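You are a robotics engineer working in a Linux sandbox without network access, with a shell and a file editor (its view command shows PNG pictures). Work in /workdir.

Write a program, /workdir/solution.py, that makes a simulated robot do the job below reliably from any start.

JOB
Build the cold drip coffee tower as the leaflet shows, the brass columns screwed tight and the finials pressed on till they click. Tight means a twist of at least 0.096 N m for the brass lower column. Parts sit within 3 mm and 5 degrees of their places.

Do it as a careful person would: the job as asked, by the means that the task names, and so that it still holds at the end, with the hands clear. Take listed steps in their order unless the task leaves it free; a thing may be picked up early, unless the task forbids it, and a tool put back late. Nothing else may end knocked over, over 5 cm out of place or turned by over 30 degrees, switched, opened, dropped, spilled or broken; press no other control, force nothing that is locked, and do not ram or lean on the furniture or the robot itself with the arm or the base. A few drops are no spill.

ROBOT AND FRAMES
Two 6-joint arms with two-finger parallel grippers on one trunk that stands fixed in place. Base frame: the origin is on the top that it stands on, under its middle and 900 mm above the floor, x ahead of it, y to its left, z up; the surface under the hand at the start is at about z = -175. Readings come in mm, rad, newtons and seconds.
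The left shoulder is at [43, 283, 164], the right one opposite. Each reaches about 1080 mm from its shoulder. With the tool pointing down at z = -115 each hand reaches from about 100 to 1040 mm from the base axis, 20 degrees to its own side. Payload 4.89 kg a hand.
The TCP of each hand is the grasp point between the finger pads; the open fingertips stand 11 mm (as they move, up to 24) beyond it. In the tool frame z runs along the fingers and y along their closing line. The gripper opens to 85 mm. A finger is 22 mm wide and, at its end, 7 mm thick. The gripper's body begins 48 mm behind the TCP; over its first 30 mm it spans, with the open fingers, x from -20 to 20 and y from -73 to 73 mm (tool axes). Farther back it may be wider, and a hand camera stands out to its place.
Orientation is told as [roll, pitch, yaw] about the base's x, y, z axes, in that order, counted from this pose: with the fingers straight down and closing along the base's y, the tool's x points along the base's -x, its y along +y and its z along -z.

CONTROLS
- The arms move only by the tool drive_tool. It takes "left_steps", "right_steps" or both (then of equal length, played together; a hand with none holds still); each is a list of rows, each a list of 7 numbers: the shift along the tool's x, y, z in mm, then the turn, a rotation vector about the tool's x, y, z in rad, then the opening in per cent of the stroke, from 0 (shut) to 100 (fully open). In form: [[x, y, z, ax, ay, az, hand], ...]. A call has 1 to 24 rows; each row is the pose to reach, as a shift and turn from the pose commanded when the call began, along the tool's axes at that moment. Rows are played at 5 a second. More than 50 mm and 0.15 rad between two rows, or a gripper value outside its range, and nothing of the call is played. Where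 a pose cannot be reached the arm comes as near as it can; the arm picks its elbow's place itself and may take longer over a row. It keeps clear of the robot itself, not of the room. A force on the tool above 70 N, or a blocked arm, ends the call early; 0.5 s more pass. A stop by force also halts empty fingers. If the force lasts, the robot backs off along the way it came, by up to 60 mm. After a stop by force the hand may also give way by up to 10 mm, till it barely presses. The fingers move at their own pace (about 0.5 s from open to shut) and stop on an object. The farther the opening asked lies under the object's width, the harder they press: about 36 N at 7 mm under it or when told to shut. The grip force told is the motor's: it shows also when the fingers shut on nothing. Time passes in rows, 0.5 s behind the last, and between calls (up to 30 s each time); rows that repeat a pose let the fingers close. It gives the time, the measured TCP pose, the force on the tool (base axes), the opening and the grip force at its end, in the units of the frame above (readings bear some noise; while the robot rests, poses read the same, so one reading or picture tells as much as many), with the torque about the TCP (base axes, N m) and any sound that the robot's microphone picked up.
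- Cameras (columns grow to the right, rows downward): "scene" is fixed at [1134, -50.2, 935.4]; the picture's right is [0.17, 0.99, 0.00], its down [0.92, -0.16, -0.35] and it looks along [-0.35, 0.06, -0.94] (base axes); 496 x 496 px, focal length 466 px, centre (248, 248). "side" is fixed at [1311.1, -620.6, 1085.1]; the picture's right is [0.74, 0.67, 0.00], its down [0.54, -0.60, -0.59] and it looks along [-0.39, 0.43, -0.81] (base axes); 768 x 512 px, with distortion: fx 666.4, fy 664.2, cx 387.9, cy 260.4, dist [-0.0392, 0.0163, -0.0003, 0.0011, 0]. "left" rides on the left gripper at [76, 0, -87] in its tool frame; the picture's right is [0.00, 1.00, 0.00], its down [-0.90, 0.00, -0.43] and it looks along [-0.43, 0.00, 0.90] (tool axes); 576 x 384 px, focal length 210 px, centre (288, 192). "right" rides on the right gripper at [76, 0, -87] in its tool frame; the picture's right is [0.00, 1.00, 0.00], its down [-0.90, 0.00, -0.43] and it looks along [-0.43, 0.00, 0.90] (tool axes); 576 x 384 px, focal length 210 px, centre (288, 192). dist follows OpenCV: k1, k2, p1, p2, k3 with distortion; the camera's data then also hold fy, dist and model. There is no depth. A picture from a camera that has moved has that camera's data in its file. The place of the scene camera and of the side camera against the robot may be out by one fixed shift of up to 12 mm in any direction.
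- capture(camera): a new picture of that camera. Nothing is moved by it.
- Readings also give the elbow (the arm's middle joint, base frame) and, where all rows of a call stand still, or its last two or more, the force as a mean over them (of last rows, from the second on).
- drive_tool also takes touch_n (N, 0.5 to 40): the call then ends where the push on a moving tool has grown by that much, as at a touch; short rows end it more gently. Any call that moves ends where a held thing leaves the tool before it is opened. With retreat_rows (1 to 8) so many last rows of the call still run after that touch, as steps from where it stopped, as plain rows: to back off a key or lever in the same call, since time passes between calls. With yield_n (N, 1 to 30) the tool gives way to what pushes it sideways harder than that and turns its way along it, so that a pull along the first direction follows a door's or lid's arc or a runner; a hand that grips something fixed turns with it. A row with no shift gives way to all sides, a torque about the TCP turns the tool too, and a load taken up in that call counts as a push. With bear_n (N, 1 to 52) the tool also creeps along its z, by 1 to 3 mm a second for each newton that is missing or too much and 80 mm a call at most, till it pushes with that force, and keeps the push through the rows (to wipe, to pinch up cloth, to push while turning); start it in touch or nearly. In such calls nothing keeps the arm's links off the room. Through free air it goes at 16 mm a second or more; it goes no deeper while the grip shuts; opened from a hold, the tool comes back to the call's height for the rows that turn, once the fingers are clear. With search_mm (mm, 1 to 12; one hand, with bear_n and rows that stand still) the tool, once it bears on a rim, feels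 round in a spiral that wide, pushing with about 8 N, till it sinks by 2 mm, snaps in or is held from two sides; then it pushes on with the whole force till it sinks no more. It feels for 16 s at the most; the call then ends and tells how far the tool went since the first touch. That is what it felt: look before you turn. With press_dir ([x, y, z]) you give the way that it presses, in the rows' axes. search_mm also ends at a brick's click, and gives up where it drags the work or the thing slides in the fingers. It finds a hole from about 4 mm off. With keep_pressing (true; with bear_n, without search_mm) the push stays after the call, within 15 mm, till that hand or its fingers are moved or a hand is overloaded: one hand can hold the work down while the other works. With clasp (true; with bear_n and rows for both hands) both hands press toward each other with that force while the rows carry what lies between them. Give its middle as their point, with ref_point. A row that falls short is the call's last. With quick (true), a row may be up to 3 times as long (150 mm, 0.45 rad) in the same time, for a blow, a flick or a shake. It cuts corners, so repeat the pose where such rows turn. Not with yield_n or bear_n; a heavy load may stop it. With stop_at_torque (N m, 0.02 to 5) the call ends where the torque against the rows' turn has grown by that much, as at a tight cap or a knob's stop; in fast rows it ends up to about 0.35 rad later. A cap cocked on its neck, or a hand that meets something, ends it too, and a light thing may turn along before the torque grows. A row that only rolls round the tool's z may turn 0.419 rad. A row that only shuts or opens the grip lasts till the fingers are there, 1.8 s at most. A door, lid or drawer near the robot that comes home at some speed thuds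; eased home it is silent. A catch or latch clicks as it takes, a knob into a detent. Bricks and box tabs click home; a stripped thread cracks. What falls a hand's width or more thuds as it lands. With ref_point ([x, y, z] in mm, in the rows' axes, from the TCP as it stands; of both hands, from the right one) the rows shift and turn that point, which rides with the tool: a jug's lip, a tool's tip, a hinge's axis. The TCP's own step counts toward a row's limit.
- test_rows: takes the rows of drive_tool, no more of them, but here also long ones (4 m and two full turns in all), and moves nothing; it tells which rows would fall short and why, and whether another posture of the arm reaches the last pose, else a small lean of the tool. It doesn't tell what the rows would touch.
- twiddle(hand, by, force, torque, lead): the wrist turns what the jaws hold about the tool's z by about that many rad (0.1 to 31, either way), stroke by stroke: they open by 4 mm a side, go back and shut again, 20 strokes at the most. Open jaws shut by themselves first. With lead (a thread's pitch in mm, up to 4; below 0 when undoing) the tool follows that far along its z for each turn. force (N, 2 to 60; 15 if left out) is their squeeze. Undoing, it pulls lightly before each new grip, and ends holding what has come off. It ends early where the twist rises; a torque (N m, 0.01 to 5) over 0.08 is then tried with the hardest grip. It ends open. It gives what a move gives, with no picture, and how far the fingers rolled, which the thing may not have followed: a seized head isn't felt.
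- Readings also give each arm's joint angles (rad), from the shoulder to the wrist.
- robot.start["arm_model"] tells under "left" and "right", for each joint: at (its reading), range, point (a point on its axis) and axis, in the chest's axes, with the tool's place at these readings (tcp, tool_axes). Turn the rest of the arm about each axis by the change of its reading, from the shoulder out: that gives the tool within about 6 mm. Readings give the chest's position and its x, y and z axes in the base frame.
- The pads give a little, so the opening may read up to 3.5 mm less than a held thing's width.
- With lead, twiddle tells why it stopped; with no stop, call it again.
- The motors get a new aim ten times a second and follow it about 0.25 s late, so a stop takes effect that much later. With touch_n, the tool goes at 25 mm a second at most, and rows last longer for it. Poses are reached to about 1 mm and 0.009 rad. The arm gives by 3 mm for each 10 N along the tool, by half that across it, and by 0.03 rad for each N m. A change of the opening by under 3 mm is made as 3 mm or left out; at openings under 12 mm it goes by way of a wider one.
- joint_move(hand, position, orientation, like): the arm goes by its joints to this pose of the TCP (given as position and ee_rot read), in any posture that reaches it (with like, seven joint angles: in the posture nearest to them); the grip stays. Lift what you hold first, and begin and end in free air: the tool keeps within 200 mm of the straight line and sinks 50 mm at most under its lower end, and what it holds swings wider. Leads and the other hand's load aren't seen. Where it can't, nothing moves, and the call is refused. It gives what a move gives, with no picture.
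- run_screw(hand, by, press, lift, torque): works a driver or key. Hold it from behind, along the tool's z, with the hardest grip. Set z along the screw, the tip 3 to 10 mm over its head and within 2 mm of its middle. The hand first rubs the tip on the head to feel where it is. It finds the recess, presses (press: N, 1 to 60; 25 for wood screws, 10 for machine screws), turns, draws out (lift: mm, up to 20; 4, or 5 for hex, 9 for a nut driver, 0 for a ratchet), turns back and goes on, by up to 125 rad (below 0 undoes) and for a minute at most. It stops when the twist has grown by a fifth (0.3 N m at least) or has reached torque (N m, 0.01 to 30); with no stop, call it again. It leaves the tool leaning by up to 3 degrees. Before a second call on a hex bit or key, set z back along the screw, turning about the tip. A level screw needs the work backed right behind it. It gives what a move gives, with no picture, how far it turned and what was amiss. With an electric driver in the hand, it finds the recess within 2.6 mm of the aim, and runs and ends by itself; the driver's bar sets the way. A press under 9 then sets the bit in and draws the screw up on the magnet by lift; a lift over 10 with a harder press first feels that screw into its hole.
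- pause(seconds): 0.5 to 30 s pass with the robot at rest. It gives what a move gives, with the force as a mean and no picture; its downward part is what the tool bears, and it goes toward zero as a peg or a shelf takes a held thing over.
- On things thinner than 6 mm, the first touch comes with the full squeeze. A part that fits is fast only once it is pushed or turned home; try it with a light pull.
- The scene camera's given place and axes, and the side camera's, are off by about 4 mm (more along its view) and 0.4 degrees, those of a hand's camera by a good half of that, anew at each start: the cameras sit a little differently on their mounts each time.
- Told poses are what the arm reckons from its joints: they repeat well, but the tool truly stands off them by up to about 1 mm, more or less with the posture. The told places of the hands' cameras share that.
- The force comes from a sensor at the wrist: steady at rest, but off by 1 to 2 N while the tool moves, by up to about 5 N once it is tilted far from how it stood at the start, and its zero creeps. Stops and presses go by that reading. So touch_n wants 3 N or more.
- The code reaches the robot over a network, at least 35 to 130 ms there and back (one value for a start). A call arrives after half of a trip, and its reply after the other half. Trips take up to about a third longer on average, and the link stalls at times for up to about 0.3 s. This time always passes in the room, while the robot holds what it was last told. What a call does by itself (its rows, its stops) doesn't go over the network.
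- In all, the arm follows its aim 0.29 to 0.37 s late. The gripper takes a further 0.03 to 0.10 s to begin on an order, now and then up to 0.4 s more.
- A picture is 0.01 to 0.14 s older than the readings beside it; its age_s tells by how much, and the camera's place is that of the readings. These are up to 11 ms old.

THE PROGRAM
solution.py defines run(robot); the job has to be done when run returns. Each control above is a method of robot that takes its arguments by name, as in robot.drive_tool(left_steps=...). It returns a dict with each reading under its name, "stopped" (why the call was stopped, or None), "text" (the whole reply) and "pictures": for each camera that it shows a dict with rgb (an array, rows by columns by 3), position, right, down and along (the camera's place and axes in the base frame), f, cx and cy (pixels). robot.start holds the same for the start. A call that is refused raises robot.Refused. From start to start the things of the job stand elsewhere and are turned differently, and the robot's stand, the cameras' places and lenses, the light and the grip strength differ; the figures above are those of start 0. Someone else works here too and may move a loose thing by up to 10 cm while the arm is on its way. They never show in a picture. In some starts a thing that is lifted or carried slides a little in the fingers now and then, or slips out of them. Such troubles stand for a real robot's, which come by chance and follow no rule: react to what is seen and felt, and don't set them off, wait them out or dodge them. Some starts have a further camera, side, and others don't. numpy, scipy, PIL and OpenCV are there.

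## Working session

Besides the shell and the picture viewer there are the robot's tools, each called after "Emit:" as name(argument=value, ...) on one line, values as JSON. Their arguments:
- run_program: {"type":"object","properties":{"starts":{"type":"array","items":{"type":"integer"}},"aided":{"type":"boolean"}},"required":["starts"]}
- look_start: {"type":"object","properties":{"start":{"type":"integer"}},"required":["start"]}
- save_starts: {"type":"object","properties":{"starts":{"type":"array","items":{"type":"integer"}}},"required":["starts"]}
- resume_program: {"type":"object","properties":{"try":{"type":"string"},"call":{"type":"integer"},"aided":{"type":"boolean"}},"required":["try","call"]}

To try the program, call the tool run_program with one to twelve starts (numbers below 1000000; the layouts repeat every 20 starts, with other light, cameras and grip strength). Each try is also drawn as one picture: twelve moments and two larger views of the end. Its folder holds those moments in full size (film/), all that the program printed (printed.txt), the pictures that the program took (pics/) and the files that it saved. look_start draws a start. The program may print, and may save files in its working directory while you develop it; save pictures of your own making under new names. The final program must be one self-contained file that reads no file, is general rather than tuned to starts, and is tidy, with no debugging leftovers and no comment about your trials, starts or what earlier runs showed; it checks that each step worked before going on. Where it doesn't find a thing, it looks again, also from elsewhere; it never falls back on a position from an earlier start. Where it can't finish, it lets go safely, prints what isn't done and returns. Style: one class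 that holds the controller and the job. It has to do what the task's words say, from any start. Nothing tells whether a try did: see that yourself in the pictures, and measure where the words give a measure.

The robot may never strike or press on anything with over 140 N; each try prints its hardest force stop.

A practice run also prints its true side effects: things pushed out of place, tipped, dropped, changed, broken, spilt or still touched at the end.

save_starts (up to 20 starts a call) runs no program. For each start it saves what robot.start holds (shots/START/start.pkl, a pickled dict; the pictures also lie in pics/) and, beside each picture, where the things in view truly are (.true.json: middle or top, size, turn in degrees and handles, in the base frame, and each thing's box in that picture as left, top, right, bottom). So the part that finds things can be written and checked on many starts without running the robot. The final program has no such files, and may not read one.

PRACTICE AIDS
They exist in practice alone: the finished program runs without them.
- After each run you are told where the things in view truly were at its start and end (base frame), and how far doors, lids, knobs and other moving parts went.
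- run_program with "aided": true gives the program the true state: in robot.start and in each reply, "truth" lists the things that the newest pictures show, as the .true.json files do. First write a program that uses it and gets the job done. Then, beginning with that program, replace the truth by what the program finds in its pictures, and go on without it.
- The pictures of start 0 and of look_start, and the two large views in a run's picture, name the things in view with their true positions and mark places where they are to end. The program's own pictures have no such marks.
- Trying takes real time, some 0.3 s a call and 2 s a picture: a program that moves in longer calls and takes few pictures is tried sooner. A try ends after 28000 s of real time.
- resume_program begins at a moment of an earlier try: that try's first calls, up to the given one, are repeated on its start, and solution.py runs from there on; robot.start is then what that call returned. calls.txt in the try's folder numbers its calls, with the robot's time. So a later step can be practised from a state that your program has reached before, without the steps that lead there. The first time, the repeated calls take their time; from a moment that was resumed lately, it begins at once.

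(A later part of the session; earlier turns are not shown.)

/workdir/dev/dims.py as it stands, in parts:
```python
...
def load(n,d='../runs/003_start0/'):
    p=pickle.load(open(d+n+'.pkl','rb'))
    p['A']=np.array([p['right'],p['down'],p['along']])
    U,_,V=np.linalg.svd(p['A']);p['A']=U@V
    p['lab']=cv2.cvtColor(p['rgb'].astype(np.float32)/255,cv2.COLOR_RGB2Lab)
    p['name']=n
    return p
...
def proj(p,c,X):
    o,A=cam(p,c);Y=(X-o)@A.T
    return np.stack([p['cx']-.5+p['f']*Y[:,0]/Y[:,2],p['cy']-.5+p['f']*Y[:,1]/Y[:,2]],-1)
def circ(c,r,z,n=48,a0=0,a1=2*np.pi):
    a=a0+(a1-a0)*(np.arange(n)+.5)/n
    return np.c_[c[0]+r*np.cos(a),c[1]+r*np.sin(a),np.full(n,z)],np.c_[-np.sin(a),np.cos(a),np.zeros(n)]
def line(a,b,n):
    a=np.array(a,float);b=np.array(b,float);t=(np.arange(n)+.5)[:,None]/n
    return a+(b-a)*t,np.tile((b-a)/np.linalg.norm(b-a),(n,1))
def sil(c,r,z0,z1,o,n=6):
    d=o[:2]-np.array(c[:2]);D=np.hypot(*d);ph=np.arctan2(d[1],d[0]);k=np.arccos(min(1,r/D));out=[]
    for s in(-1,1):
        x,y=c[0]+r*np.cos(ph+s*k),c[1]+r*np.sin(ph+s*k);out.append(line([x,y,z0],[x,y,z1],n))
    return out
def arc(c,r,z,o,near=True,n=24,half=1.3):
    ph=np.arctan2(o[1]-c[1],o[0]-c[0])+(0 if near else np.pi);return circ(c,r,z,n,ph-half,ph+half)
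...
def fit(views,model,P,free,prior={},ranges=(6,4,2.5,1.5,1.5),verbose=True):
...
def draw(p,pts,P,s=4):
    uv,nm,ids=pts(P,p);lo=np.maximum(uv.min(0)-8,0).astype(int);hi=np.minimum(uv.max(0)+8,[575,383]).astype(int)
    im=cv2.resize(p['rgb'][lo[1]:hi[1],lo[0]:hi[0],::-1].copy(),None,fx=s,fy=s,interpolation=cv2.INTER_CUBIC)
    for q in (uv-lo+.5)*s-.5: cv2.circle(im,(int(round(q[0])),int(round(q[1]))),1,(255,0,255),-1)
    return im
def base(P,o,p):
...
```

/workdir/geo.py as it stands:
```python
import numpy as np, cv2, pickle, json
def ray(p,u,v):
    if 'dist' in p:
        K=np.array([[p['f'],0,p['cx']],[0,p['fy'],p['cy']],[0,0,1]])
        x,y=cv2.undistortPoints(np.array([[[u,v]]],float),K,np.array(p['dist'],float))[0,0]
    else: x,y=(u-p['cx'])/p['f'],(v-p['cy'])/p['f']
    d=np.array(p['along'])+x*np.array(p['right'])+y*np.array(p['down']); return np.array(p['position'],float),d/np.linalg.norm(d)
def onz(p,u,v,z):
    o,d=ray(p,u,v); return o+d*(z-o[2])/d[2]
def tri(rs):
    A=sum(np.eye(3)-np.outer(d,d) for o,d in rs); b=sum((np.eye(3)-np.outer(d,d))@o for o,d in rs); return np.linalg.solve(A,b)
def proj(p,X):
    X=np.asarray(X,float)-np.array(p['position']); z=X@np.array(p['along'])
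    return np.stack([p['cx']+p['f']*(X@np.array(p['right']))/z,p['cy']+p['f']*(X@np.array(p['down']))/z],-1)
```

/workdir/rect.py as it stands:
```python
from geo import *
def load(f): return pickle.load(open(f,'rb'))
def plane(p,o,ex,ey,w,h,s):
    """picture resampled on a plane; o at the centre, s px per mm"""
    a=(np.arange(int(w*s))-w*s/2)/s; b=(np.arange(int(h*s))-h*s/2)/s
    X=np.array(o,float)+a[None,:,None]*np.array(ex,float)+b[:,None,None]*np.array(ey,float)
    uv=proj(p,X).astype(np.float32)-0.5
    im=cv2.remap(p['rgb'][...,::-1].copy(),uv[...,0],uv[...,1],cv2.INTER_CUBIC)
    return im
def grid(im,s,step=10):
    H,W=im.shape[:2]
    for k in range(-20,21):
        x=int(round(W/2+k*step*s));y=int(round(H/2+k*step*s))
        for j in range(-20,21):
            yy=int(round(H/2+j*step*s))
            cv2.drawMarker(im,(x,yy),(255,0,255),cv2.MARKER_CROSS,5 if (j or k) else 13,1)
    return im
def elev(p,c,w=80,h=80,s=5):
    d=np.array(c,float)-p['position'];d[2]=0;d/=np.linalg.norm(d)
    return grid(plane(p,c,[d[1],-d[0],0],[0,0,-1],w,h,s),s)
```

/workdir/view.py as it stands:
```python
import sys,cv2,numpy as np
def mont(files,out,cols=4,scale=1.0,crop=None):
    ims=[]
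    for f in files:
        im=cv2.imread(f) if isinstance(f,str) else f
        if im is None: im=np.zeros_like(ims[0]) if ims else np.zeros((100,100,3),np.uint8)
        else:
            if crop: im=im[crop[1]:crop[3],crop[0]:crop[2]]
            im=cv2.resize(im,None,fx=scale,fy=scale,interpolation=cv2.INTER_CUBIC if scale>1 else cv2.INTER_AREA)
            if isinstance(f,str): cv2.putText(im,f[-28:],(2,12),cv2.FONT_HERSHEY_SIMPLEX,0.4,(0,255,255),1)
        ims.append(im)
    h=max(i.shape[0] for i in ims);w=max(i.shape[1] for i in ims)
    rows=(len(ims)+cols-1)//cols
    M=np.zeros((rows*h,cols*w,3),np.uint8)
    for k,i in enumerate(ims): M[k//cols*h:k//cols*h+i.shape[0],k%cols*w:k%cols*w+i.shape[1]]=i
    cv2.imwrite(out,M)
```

View /workdir/v/a.png

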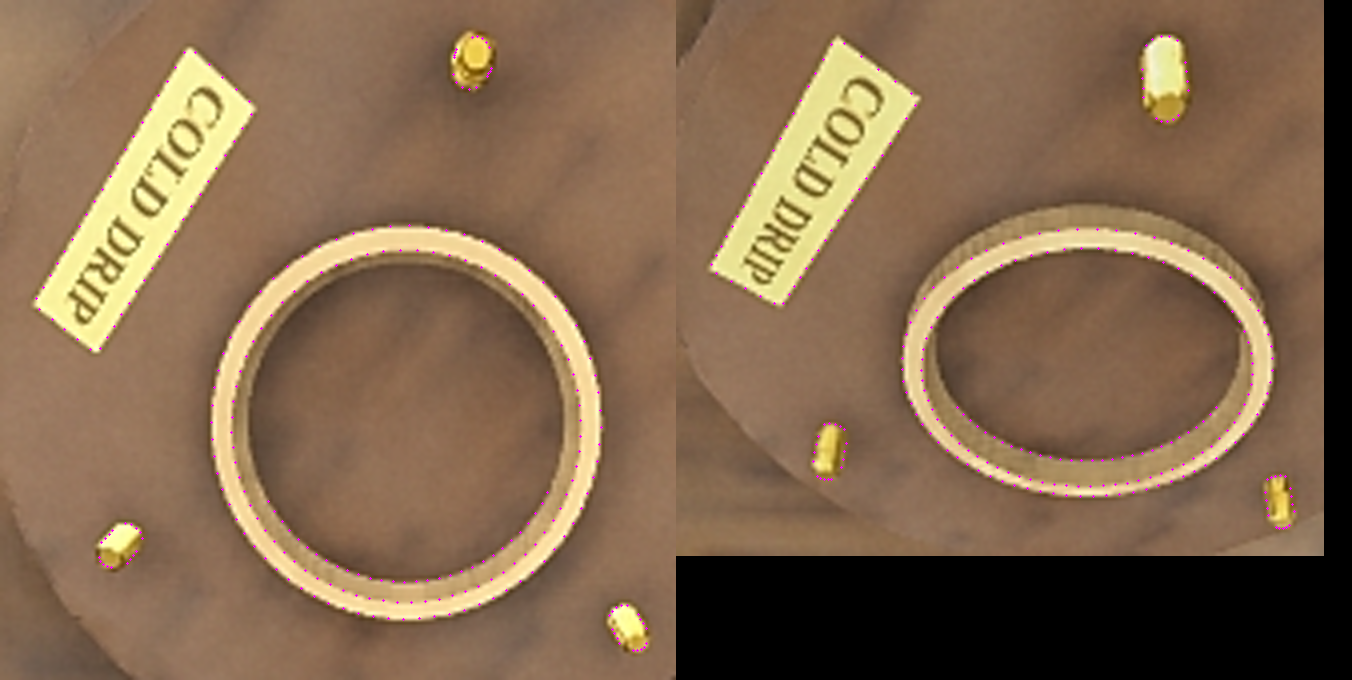

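```bash
cd /workdir/dev; cat > dims2.py <<'E'
from dims import *
from view import mont
C={k:v for k,v in pickle.load(open('base.pkl','rb')).items() if k[0]=='c'}
G={i:load('g%d'%i) for i in range(7)};L={i:load('l%d'%i) for i in range(8)}
ims=[]
def col(P,o,p):
    c=[P['x'],P['y']];z=P['z']
    return sil(c,P['r'],z+3,z+P['h']-3,o,14)+sil(c,P['rp'],z+P['h']+8,z+P['H']-4,o,3)+[arc(c,P['r'],z,o,True,8,1.1),arc(c,P['r'],z+P['h'],o,True,10,1.4),circ(c,P['rt'],z+P['H'],10),arc(c,P['rp'],z+P['H']-P['ch'],o,False,6,1.2)]
for x,y,h,H,vs in((605,-255,96,116,(2,3,4)),(605,-340,96,116,(3,4)),(675,-255,80,97,(2,3,4)),(675,-340,80,97,(2,3,4))):
    P=dict(x=x,y=y,z=-171,r=8.8,h=h,H=H,rp=4.7,rt=3,ch=2,**C)
    P,pts=fit([G[i] for i in vs],col,P,['x','y','z','r','h','H','rp','rt','ch'],ranges=(3,2,1.5,1.5));ims.append(draw(G[4],pts,P,3))
def fin(P,o,p):
    c=[P['x'],P['y']];z=P['z']
    return sil(c,P['r'],z+2,z+P['h']-2,o,4)+[arc(c,P['r'],z,o,True,10,1.3),arc(c,P['r'],z+P['h'],o,True,10,1.4),circ(c,P['rt'],z+P['H'],12)]
from geo import onz
q=onz(G[4],(1220-922)/1.6,(686-528)/1.6,-150)
P=dict(x=q[0],y=q[1],z=-171,r=9.5,h=17,H=23,rt=4.5,**C)
P,pts=fit([G[i] for i in (0,2,3,4,6)],fin,P,['x','y','z','r','h','H','rt'],ranges=(4,3,2,1.5));ims.append(draw(G[6],pts,P,5))
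def knob(P,o,p):
    c=[P['x'],P['y']];z=P['z']
    return [arc(c,P['r'],z+P['h'],o,True,24,1.5),arc(c,P['r'],z+P['h'],o,False,24,1.5),arc(c,P['r'],z+P['h0'],o,True,14,1.1),arc(c,P['rk'],z+P['h'],o,True,10,1.3),circ(c,P['rt'],z+P['H'],14)]+sil(c,P['rk'],z+P['h']+3,z+P['H']-3,o,4)
for y,r,h0,h,rk,H in((-425,23,0,4,6,32),(-340,27,6,9,6.7,23),(-255,29.3,6,12,8.7,26)):
    P=dict(x=820,y=y,z=-171,r=r,h0=h0,h=h,rk=rk,rt=rk-1,H=H,**C)
    P,pts=fit([G[i] for i in (0,1,3,5,6)],knob,P,['x','y','r','h0','h','H','rk','rt'],ranges=(3,2,1.5,1.5));ims.append(draw(G[5],pts,P,4))
def fun(P,o,p):
    c=[P['x'],P['y']];z=P['z']
    return [circ(c,P['r'],z+P['H'],40),circ(c,P['ri'],z+P['H'],40),arc(c,P['r'],z+P['h0'],o,True,14,1.1)]+sil(c,P['r'],z+P['h0']+2,z+P['H']-2,o,3)
P=dict(x=732,y=-371,z=-171,r=22.5,ri=19.5,h0=8,H=20,**C)
P,pts=fit([G[i] for i in (0,2,3,5,6)],fun,P,['x','y','r','h0','ri','H'],ranges=(3,2,1.5,1.5));ims.append(draw(G[6],pts,P,4))
def shelf1(P,c,a):
    z=P['z'];e=[circ(c,P['rh'],z,30)]
    for k in range(3):
        t=a+k*2*np.pi/3;u=np.array([np.cos(t),np.sin(t)]);v=np.array([-u[1],u[0]]);s=c+P['R']*u
        e+=[circ(s,P['rp'],z,12),circ(s,P['w'],z,12,t-1.5,t+1.5),circ(c,P['rd'],z,14,t+.42,t+2.094-.42)]
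        e+=[line(np.r_[c+41*u+sg*P['w']*v,z],np.r_[s+sg*P['w']*v,z],6) for sg in(-1,1)]
    return e
def shelves(P,o,p):
    return shelf1(P,np.array([P['x'],P['y']]),np.radians(P['a']))+shelf1(P,np.array([P['x2'],P['y2']]),np.radians(P['a2']))
P=dict(x=661.5,y=196,a=177,x2=812.5,y2=297,a2=177,z=-151,rh=18.3,R=59,rp=5.4,w=13.3,rd=40,**{k:0 for k in C})
P,pts=fit([L[i] for i in (0,1,2,3)],shelves,P,list(P),prior={'c0':2,'c1':2,'c2':2,'c3':5,'c4':5,'c5':5,'z':.5},ranges=(6,4,3,2,1.5));ims.append(draw(L[0],pts,P,2))
CL={k:P[k] for k in C}
def ves(P,o,p):
    c=[P['x'],P['y']];z=P['z']
    return [circ(c,P['r'],z+P['H'],40),circ(c,P['ri'],z+P['H'],40)]
for x,y,r,ri,H,vs in((641,337,20.5,17,65,(0,2)),(716,333,27,24,59,(0,1,2)),(775,159,29.5,26.5,70,(1,2,3))):
    P=dict(x=x,y=y,z=-171,r=r,ri=ri,H=H,**CL)
    P,pts=fit([L[i] for i in vs],ves,P,['x','y','r','ri','H'],prior={'H':.3},ranges=(3,2,1.5,1.5));ims.append(draw(L[vs[-1]],pts,P,3))
mont(ims,'../v/a.png',5)
E
time python3 dims2.py
```

```text
{'x': 604.47, 'y': -256.73, 'z': -168.02, 'r': 8.61, 'h': 92.68, 'H': 113.6, 'rp': 4.24, 'rt': 2.87, 'ch': 1.89}
  mad [0.17, 0.17, 0.55]
{'x': 606.38, 'y': -341.08, 'z': -161.1, 'r': 8.37, 'h': 87.82, 'H': 108.41, 'rp': 4.56, 'rt': 2.83, 'ch': 1.7}
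  mad [0.48, 0.17]
{'x': 673.2, 'y': -255.9, 'z': -168.16, 'r': 8.59, 'h': 77.39, 'H': 93.09, 'rp': 4.71, 'rt': 4.61, 'ch': 0.61}
  mad [0.13, 0.11, 0.58]
{'x': 674.14, 'y': -339.45, 'z': -170.38, 'r': 8.62, 'h': 78.47, 'H': 97.98, 'rp': 4.47, 'rt': 3.36, 'ch': 1.71}
  mad [0.17, 0.19, 0.2]
{'x': 747.04, 'y': -250.01, 'z': -170.72, 'r': 8.91, 'h': 1.13, 'H': 15.34, 'rt': 8.53}
  mad [0.78, 0.1, 0.13, 0.91, 0.29]
{'x': 820.11, 'y': -423.84, 'r': 22.89, 'h0': 1.66, 'h': 4.68, 'H': 30.55, 'rk': 5.91, 'rt': 5.93}
  mad [0.2, 0.39, 0.83, 0.23, 0.9]
{'x': 819.39, 'y': -339.77, 'r': 26.6, 'h0': 7.0, 'h': 8.76, 'H': 23.67, 'rk': 6.36, 'rt': 6.48}
  mad [0.38, 0.43, 0.77, 0.4, 0.81]
{'x': 818.28, 'y': -255.92, 'r': 29.07, 'h0': 6.14, 'h': 11.32, 'H': 26.47, 'rk': 8.75, 'rt': 6.85}
  mad [0.19, 0.59, 0.74, 0.32, 0.97]
{'x': 732.54, 'y': -370.89, 'r': 23.13, 'h0': 8.45, 'ri': 20.13, 'H': 20.29}
  mad [0.14, 0.95, 1.02, 0.62, 0.19]
{'x': 662.3, 'y': 194.25, 'a': 176.68, 'x2': 813.48, 'y2': 295.12, 'a2': 176.67, 'z': -151.04, 'rh': 18.74, 'R': 59.81, 'rp': 5.4, 'w': 13.42, 'rd': 40.84, 'c0': 0.05, 'c1': -0.03, 'c2': -0.63, 'c3': -1.67, 'c4': 1.99, 'c5': -1.52}
  mad [0.11, 0.1, 0.1, 0.1]
{'x': 640.78, 'y': 335.29, 'r': 20.98, 'ri': 17.35, 'H': 68.04}
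  mad [0.42, 0.13]
{'x': 715.45, 'y': 330.91, 'r': 26.95, 'ri': 23.93, 'H': 58.44}
  mad [0.22, 0.21, 0.12]
{'x': 775.45, 'y': 157.21, 'r': 29.54, 'ri': 26.44, 'H': 69.74}
  mad [0.11, nan, 0.07]
numpy/_core/fromnumeric.py:3860: RuntimeWarning: Mean of empty slice.
  return _methods._mean(a, axis=axis, dtype=dtype,
numpy/_core/_methods.py:144: RuntimeWarning: invalid value encountered in scalar divide
  ret = ret.dtype.type(ret / rcount)

real	0m6.434s
user	0m8.009s
sys	0m0.164s
```

```bash
cd /workdir/dev; cat > dims3.py <<'E'
import dims
from dims import *
from view import mont
from geo import onz
PB=pickle.load(open('base.pkl','rb'))
G={i:load('g%d'%i) for i in range(7)};B=[load('base%d'%i) for i in range(6)]
def sub(P,pre,**kw):
    Q={k[len(pre):]:v for k,v in P.items() if k.startswith(pre)};Q.update(kw);return Q
def col(P,o):
    c=[P['x'],P['y']];z=P['z']
    return sil(c,P['r'],z+3,z+P['h']-3,o,14)+sil(c,P['rp'],z+P['h']+8,z+P['H']-4,o,3)+[arc(c,P['r'],z,o,True,8,1.1),arc(c,P['r'],z+P['h'],o,True,10,1.4),circ(c,P['rt'],z+P['H'],10),arc(c,P['rp'],z+P['H']-P['ch'],o,False,6,1.2)]
def fin(P,o):
    c=[P['x'],P['y']];z=P['z']
    return sil(c,P['r'],z+2,z+P['h']-2,o,4)+[arc(c,P['r'],z,o,True,10,1.3),arc(c,P['r'],z+P['h'],o,True,10,1.4),circ(c,P['rt'],z+P['H'],12)]
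def knob(P,o):
    c=[P['x'],P['y']];z=P['z']
    return [arc(c,P['r'],z+P['h'],o,True,24,1.5),arc(c,P['r'],z+P['h'],o,False,24,1.5),arc(c,P['r'],z+P['h0'],o,True,14,1.1),arc(c,P['rk'],z+P['h'],o,True,10,1.3),arc(c,P['rk'],z+P['H']-1.2,o,False,10,1.3)]+sil(c,P['rk'],z+P['h']+3,z+P['H']-3,o,4)
def fun(P,o):
    c=[P['x'],P['y']];z=P['z']
    return [circ(c,P['r'],z+P['H'],40),circ(c,P['ri'],z+P['H'],40),arc(c,P['r'],z+P['h0'],o,True,14,1.1)]+sil(c,P['r'],z+P['h0']+2,z+P['H']-2,o,3)
P={('B'+k if k[0]!='c' else k):v for k,v in PB.items()}
def add(pre,**kw): P.update({pre+k:v for k,v in kw.items()})
add('b_',r=8.7,h=96,H=116,rp=4.6,rt=3,ch=2);add('k_',r=8.7,h=80,H=97,rp=4.6,rt=3,ch=2)
q=onz(G[3],(324)/1.6,(846-528)/1.6,-151);print(q)
add('f_',x=q[0],y=q[1],r=9.5,h=17,H=23,rt=4.5)
add('w_',r=23,h0=0,h=4,rk=6,H=32);add('s_',r=27,h0=6,h=9,rk=6.7,H=23);add('l_',r=29.3,h0=6,h=12,rk=8.7,H=26);add('n_',x=732,y=-371,r=22.5,ri=19.5,h0=8,H=20)
add('T',x=0,y=0,z=-171)
def model(P,o,p):
    if p['name'][0]=='b': return base(sub(P,'B'),o,p)
    e=[];i=int(p['name'][1]);dx,dy,z=P['Tx'],P['Ty'],P['Tz']
    if i in(2,3,4):
        for y in(-255,-340): e+=col(sub(P,'b_',x=605+dx,y=y+dy,z=z),o)+col(sub(P,'k_',x=675+dx,y=y+dy,z=z),o)
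    if i in(0,2,3,4,6): e+=fin(sub(P,'f_',z=z),o)
    if i in(0,1,3,5,6):
        for y,k in((-425,'w_'),(-340,'s_'),(-255,'l_')): e+=knob(sub(P,k,x=820+dx,y=y+dy,z=z),o)
    if i in(0,2,3,5,6): e+=fun(sub(P,'n_',z=z),o)
    return e
V=B+list(G.values())
cs=['c%d'%i for i in range(6)]
P,pts=fit(V,model,P,cs+['Bx','By','Bz','Byaw','Tx','Ty','Tz','f_x','f_y','n_x','n_y'],ranges=(4,3,2))
oc=dims.cam
cur={}
def cam2(p,c):
    o,A=oc(p,c);n=p['name'];return o+np.array([cur.get(n+a,0) for a in 'XYZ']),A
dims.cam=cam2
def model2(P,o,p):
    for a in 'XYZ': cur[p['name']+a]=P[p['name']+a]
    return model(P,cam2(p,[P[k] for k in cs])[0],p)
pr={p['name']+a:.3 for p in V for a in 'XYZ'};P.update({k:0 for k in pr})
P,pts=fit(V,model2,P,[k for k in P if k!='Blz'],prior=pr,ranges=(2,1.5))
mont([draw(G[i],pts,P,2) for i in (3,6)],'../v/a.png',2)
E
time python3 dims3.py
```

```text
[ 744.91473615 -255.18537824 -151.        ]
{'c0': 0.49, 'c1': -0.89, 'c2': -0.7, 'c3': 2.32, 'c4': -1.7, 'c5': 0.4, 'Bx': 668.99, 'By': -47.55, 'Bz': -151.72, 'Byaw': -39.84, 'Tx': -0.39, 'Ty': -0.02, 'Tz': -169.87, 'f_x': 749.45, 'f_y': -250.04, 'n_x': 732.73, 'n_y': -370.62}
  mad [0.14, 0.17, 0.14, 0.22, 0.18, 1.25, 0.53, 0.53, 0.4, 0.39, 0.37, 0.47, 0.53]
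{'Bx': 669.09, 'By': -47.48, 'Bz': -154.21, 'Byaw': -39.84, 'Bro': 36.06, 'Bri': 32.32, 'Brb': 30.31, 'Bhr': 5.96, 'Blw': 25.12, 'Blh': 6.61, 'Bld': 59.99, 'BR': 60.04, 'Brs': 3.0, 'Brt': 1.99, 'Bhs': 11.85, 'c0': 0.62, 'c1': -1.11, 'c2': -0.67, 'c3': 0.86, 'c4': -2.8, 'c5': 0.11, 'b_r': 8.79, 'b_h': 94.83, 'b_H': 116.24, 'b_rp': 4.67, 'b_rt': 2.94, 'b_ch': 2.07, 'k_r': 8.77, 'k_h': 79.67, 'k_H': 97.41, 'k_rp': 4.72, 'k_rt': 3.05, 'k_ch': 2.19, 'f_x': 749.52, 'f_y': -249.97, 'f_r': 9.31, 'f_h': 15.69, 'f_H': 20.32, 'f_rt': 4.93, 'w_r': 23.09, 'w_h0': 1.69, 'w_h': 4.92, 'w_rk': 5.94, 'w_H': 32.39, 's_r': 26.99, 's_h0': 5.95, 's_h': 8.89, 's_rk': 6.86, 's_H': 23.53, 'l_r': 29.44, 'l_h0': 5.83, 'l_h': 10.84, 'l_rk': 8.9, 'l_H': 25.38, 'n_x': 731.54, 'n_y': -370.9, 'n_r': 23.52, 'n_ri': 20.39, 'n_h0': 7.98, 'n_H': 19.93, 'Tx': -0.46, 'Ty': 0.08, 'Tz': -170.34, 'base0X': -0.03, 'base0Y': 0.0, 'base0Z': -0.15, 'base1X': -0.11, 'base1Y': 0.03, 'base1Z': 0.08, 'base2X': 0.03, 'base2Y': -0.02, 'base2Z': -0.06, 'base3X': 0.26, 'base3Y': 0.02, 'base3Z': -0.07, 'base4X': -0.04, 'base4Y': 0.07, 'base4Z': 0.05, 'base5X': -0.03, 'base5Y': -0.11, 'base5Z': 0.14, 'g0X': 0.08, 'g0Y': -0.03, 'g0Z': -0.19, 'g1X': 0.01, 'g1Y': 0.13, 'g1Z': 0.01, 'g2X': -0.07, 'g2Y': -0.07, 'g2Z': 0.29, 'g3X': 0.04, 'g3Y': 0.02, 'g3Z': -0.03, 'g4X': 0.05, 'g4Y': -0.12, 'g4Z': 0.1, 'g5X': 0.0, 'g5Y': -0.01, 'g5Z': 0.07, 'g6X': -0.12, 'g6Y': 0.07, 'g6Z': -0.26}
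  mad [0.07, 0.07, 0.09, 0.06, 0.09, 0.09, 0.11, 0.11, 0.12, 0.1, 0.19, 0.1, 0.12]
real	0m32.405s
user	0m37.914s
sys	0m0.132s
```

```bash
cd /workdir; python3 -c "
from rect import *
from view import mont
ims=[]
for i in range(20):
    P=pickle.load(open(f'shots/{i}/start.pkl','rb'))['pictures']
    T={t['name']:t for f in ('scene','left','right') for t in json.load(open(f'shots/{i}/pics/000_{f}.true.json'))['things']}
    y=T['steel drip spreader']['centre'][1];y2=T['amber grounds cup']['centre'][1]-80
    ims.append(np.hstack([plane(P['right'],[720,y,-165],[0,1,0],[1,0,0],330,340,.62),plane(P['left'],[730,y2,-165],[0,1,0],[1,0,0],330,340,.62)]))
mont(ims,'v/a.png',4)
"
```

```text
(no output)
```

View /workdir/v/a.png

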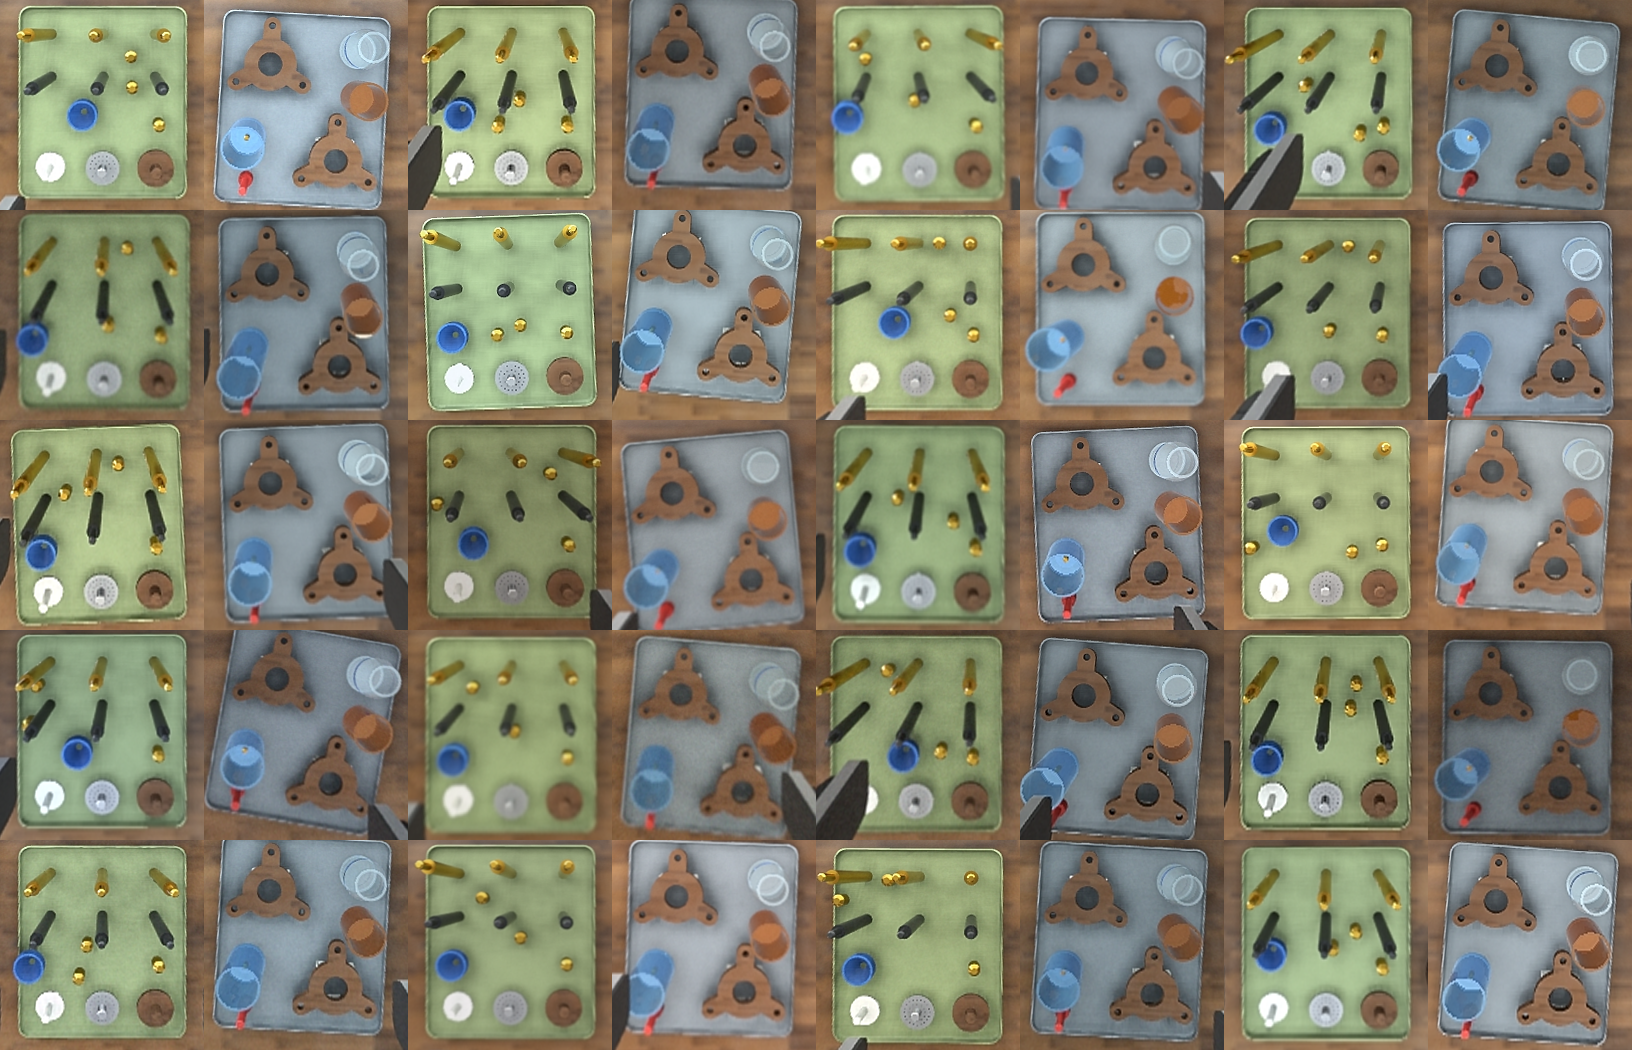

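```bash
cd /workdir; ls . dev runs; python3 -c "
from rect import *
S={}
off={'brass lower column':[(0,0,-30),(0,0,0),(0,0,25)],'black upper column':[(0,0,-25),(0,0,15)],'carafe funnel':[(12,0,5),(0,12,5),(0,-12,5)],'white filter disc':[(-14,0,-11),(0,15,-11),(0,-15,-11)],'steel drip spreader':[(-20,0,-3),(0,20,-3),(0,-20,-3)],'walnut chamber lid':[(-20,0,-2),(0,20,-2)],'small coffee carafe':[(0,0,-20),(0,0,15),(0,15,-20)],'amber grounds cup':[(0,0,0),(0,15,0),(0,-15,10)],'blue water chamber':[(0,12,0),(0,-15,10),(10,0,20)],'red drip valve':[(0,0,-10),(0,0,5)],'walnut tower shelf':[(-18,0,4),(14,28,4),(14,-28,4)],'coffee tower base':[(34,0,10),(0,34,10),(0,0,4)]}
for i in range(20):
    P=pickle.load(open(f'shots/{i}/start.pkl','rb'))['pictures']
    for c in('left','right'):
        p=P[c];hsv=cv2.cvtColor(p['rgb'].astype(np.float32)/255,cv2.COLOR_RGB2HSV)
        for t in json.load(open(f'shots/{i}/pics/000_{c}.true.json'))['things']:
            for j,o in enumerate(off[t['name']]):
                u,v=proj(p,np.array(t['centre'])+o).astype(int)
                if 90<u<486 and 0<v<215: S.setdefault(t['name']+(' mid' if j==2 and 'base' in t['name'] else ''),[]).append(hsv[v,u])
            if 'spreader' in t['name']:
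                for n,o in(('green',(-45,42,-12)),('table',(-100,190,-16)),('table',(-290,0,-16))):
                    u,v=proj(p,np.array(t['centre'])+o).astype(int)
                    if 0<u<576 and 0<v<215: S.setdefault(n,[]).append(hsv[v,u])
            if 'carafe' in t['name'] and 'small' in t['name']:
                u,v=proj(p,np.array(t['centre'])+(-10,-70,-33)).astype(int)
                if 0<u<576 and 0<v<215: S.setdefault('grey',[]).append(hsv[v,u])
np.set_printoptions(precision=2,suppress=True)
for k,v in S.items():
    v=np.array(v)
    if 'red' in k: v[:,0]=(v[:,0]+180)%360-180
    print(k[:24].ljust(24),len(v),*[np.percentile(v[:,j],[3,15,50,85,97]) for j in range(3)])
"

```

```text
.:
dev
ex1.py
ex2.py
geo.py
lib0.py
pics
rect.py
runs
shots
solution.py
start0
v
view.py

dev:
base.pkl
dims.py
dims2.py
dims3.py

runs:
002_start0
003_start0
coffee tower base        50 [29.81 32.31 34.97 39.25 45.74] [0.27 0.33 0.37 0.48 0.64] [0.37 0.53 0.82 1.   1.  ]
coffee tower base mid    28 [22.86 23.42 24.78 25.56 26.45] [0.37 0.39 0.44 0.46 0.49] [0.42 0.46 0.5  0.58 0.62]
small coffee carafe      60 [180.   194.87 198.8  203.68 206.72] [0.06 0.08 0.13 0.17 0.18] [0.54 0.66 0.74 0.8  0.88]
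grey                     27 [183.6  196.1  201.   206.67 209.25] [0.06 0.08 0.13 0.16 0.17] [0.52 0.58 0.64 0.72 0.77]
walnut tower shelf       85 [22.34 23.52 25.   26.91 27.99] [0.36 0.39 0.43 0.46 0.5 ] [0.39 0.44 0.52 0.6  0.64]
amber grounds cup        60 [22.8  23.76 24.9  26.45 27.86] [0.51 0.54 0.57 0.61 0.69] [0.52 0.58 0.63 0.71 0.73]
green                    18 [63.09 76.81 81.29 94.1  95.11] [0.2  0.23 0.26 0.29 0.41] [0.54 0.61 0.71 0.81 0.88]
table                    56 [20.84 22.74 25.32 27.78 29.38] [0.27 0.32 0.38 0.44 0.5 ] [0.28 0.36 0.43 0.54 0.57]
blue water chamber       31 [207.07 207.34 208.82 210.   210.62] [0.38 0.43 0.45 0.49 0.52] [0.51 0.55 0.74 0.9  1.  ]
red drip valve           8 [0.48 0.7  0.95 1.81 1.83] [0.61 0.61 0.68 0.71 0.8 ] [0.36 0.4  0.75 0.83 0.84]
carafe funnel            32 [216.67 217.27 218.35 219.22 219.56] [0.59 0.61 0.66 0.7  0.71] [0.42 0.48 0.57 0.68 0.71]
black upper column       114 [ 73.33  80.    96.59 144.3  202.44] [0.04 0.08 0.17 0.22 0.25] [0.16 0.18 0.22 0.29 0.41]
white filter disc        18 [  0.     0.    60.   207.27 284.1 ] [0.   0.   0.01 0.04 0.04] [0.9  0.96 1.   1.   1.  ]
steel drip spreader      18 [  6.12  17.75 190.   208.5  221.88] [0.   0.02 0.03 0.09 0.1 ] [0.53 0.56 0.65 0.74 0.81]
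walnut chamber lid       12 [23.03 23.08 25.2  26.39 26.89] [0.4  0.4  0.45 0.48 0.5 ] [0.41 0.45 0.48 0.57 0.58]
brass lower column       120 [38.3  40.46 49.21 54.26 57.58] [0.49 0.6  0.72 0.8  0.9 ] [0.37 0.39 0.48 0.54 0.68]
```

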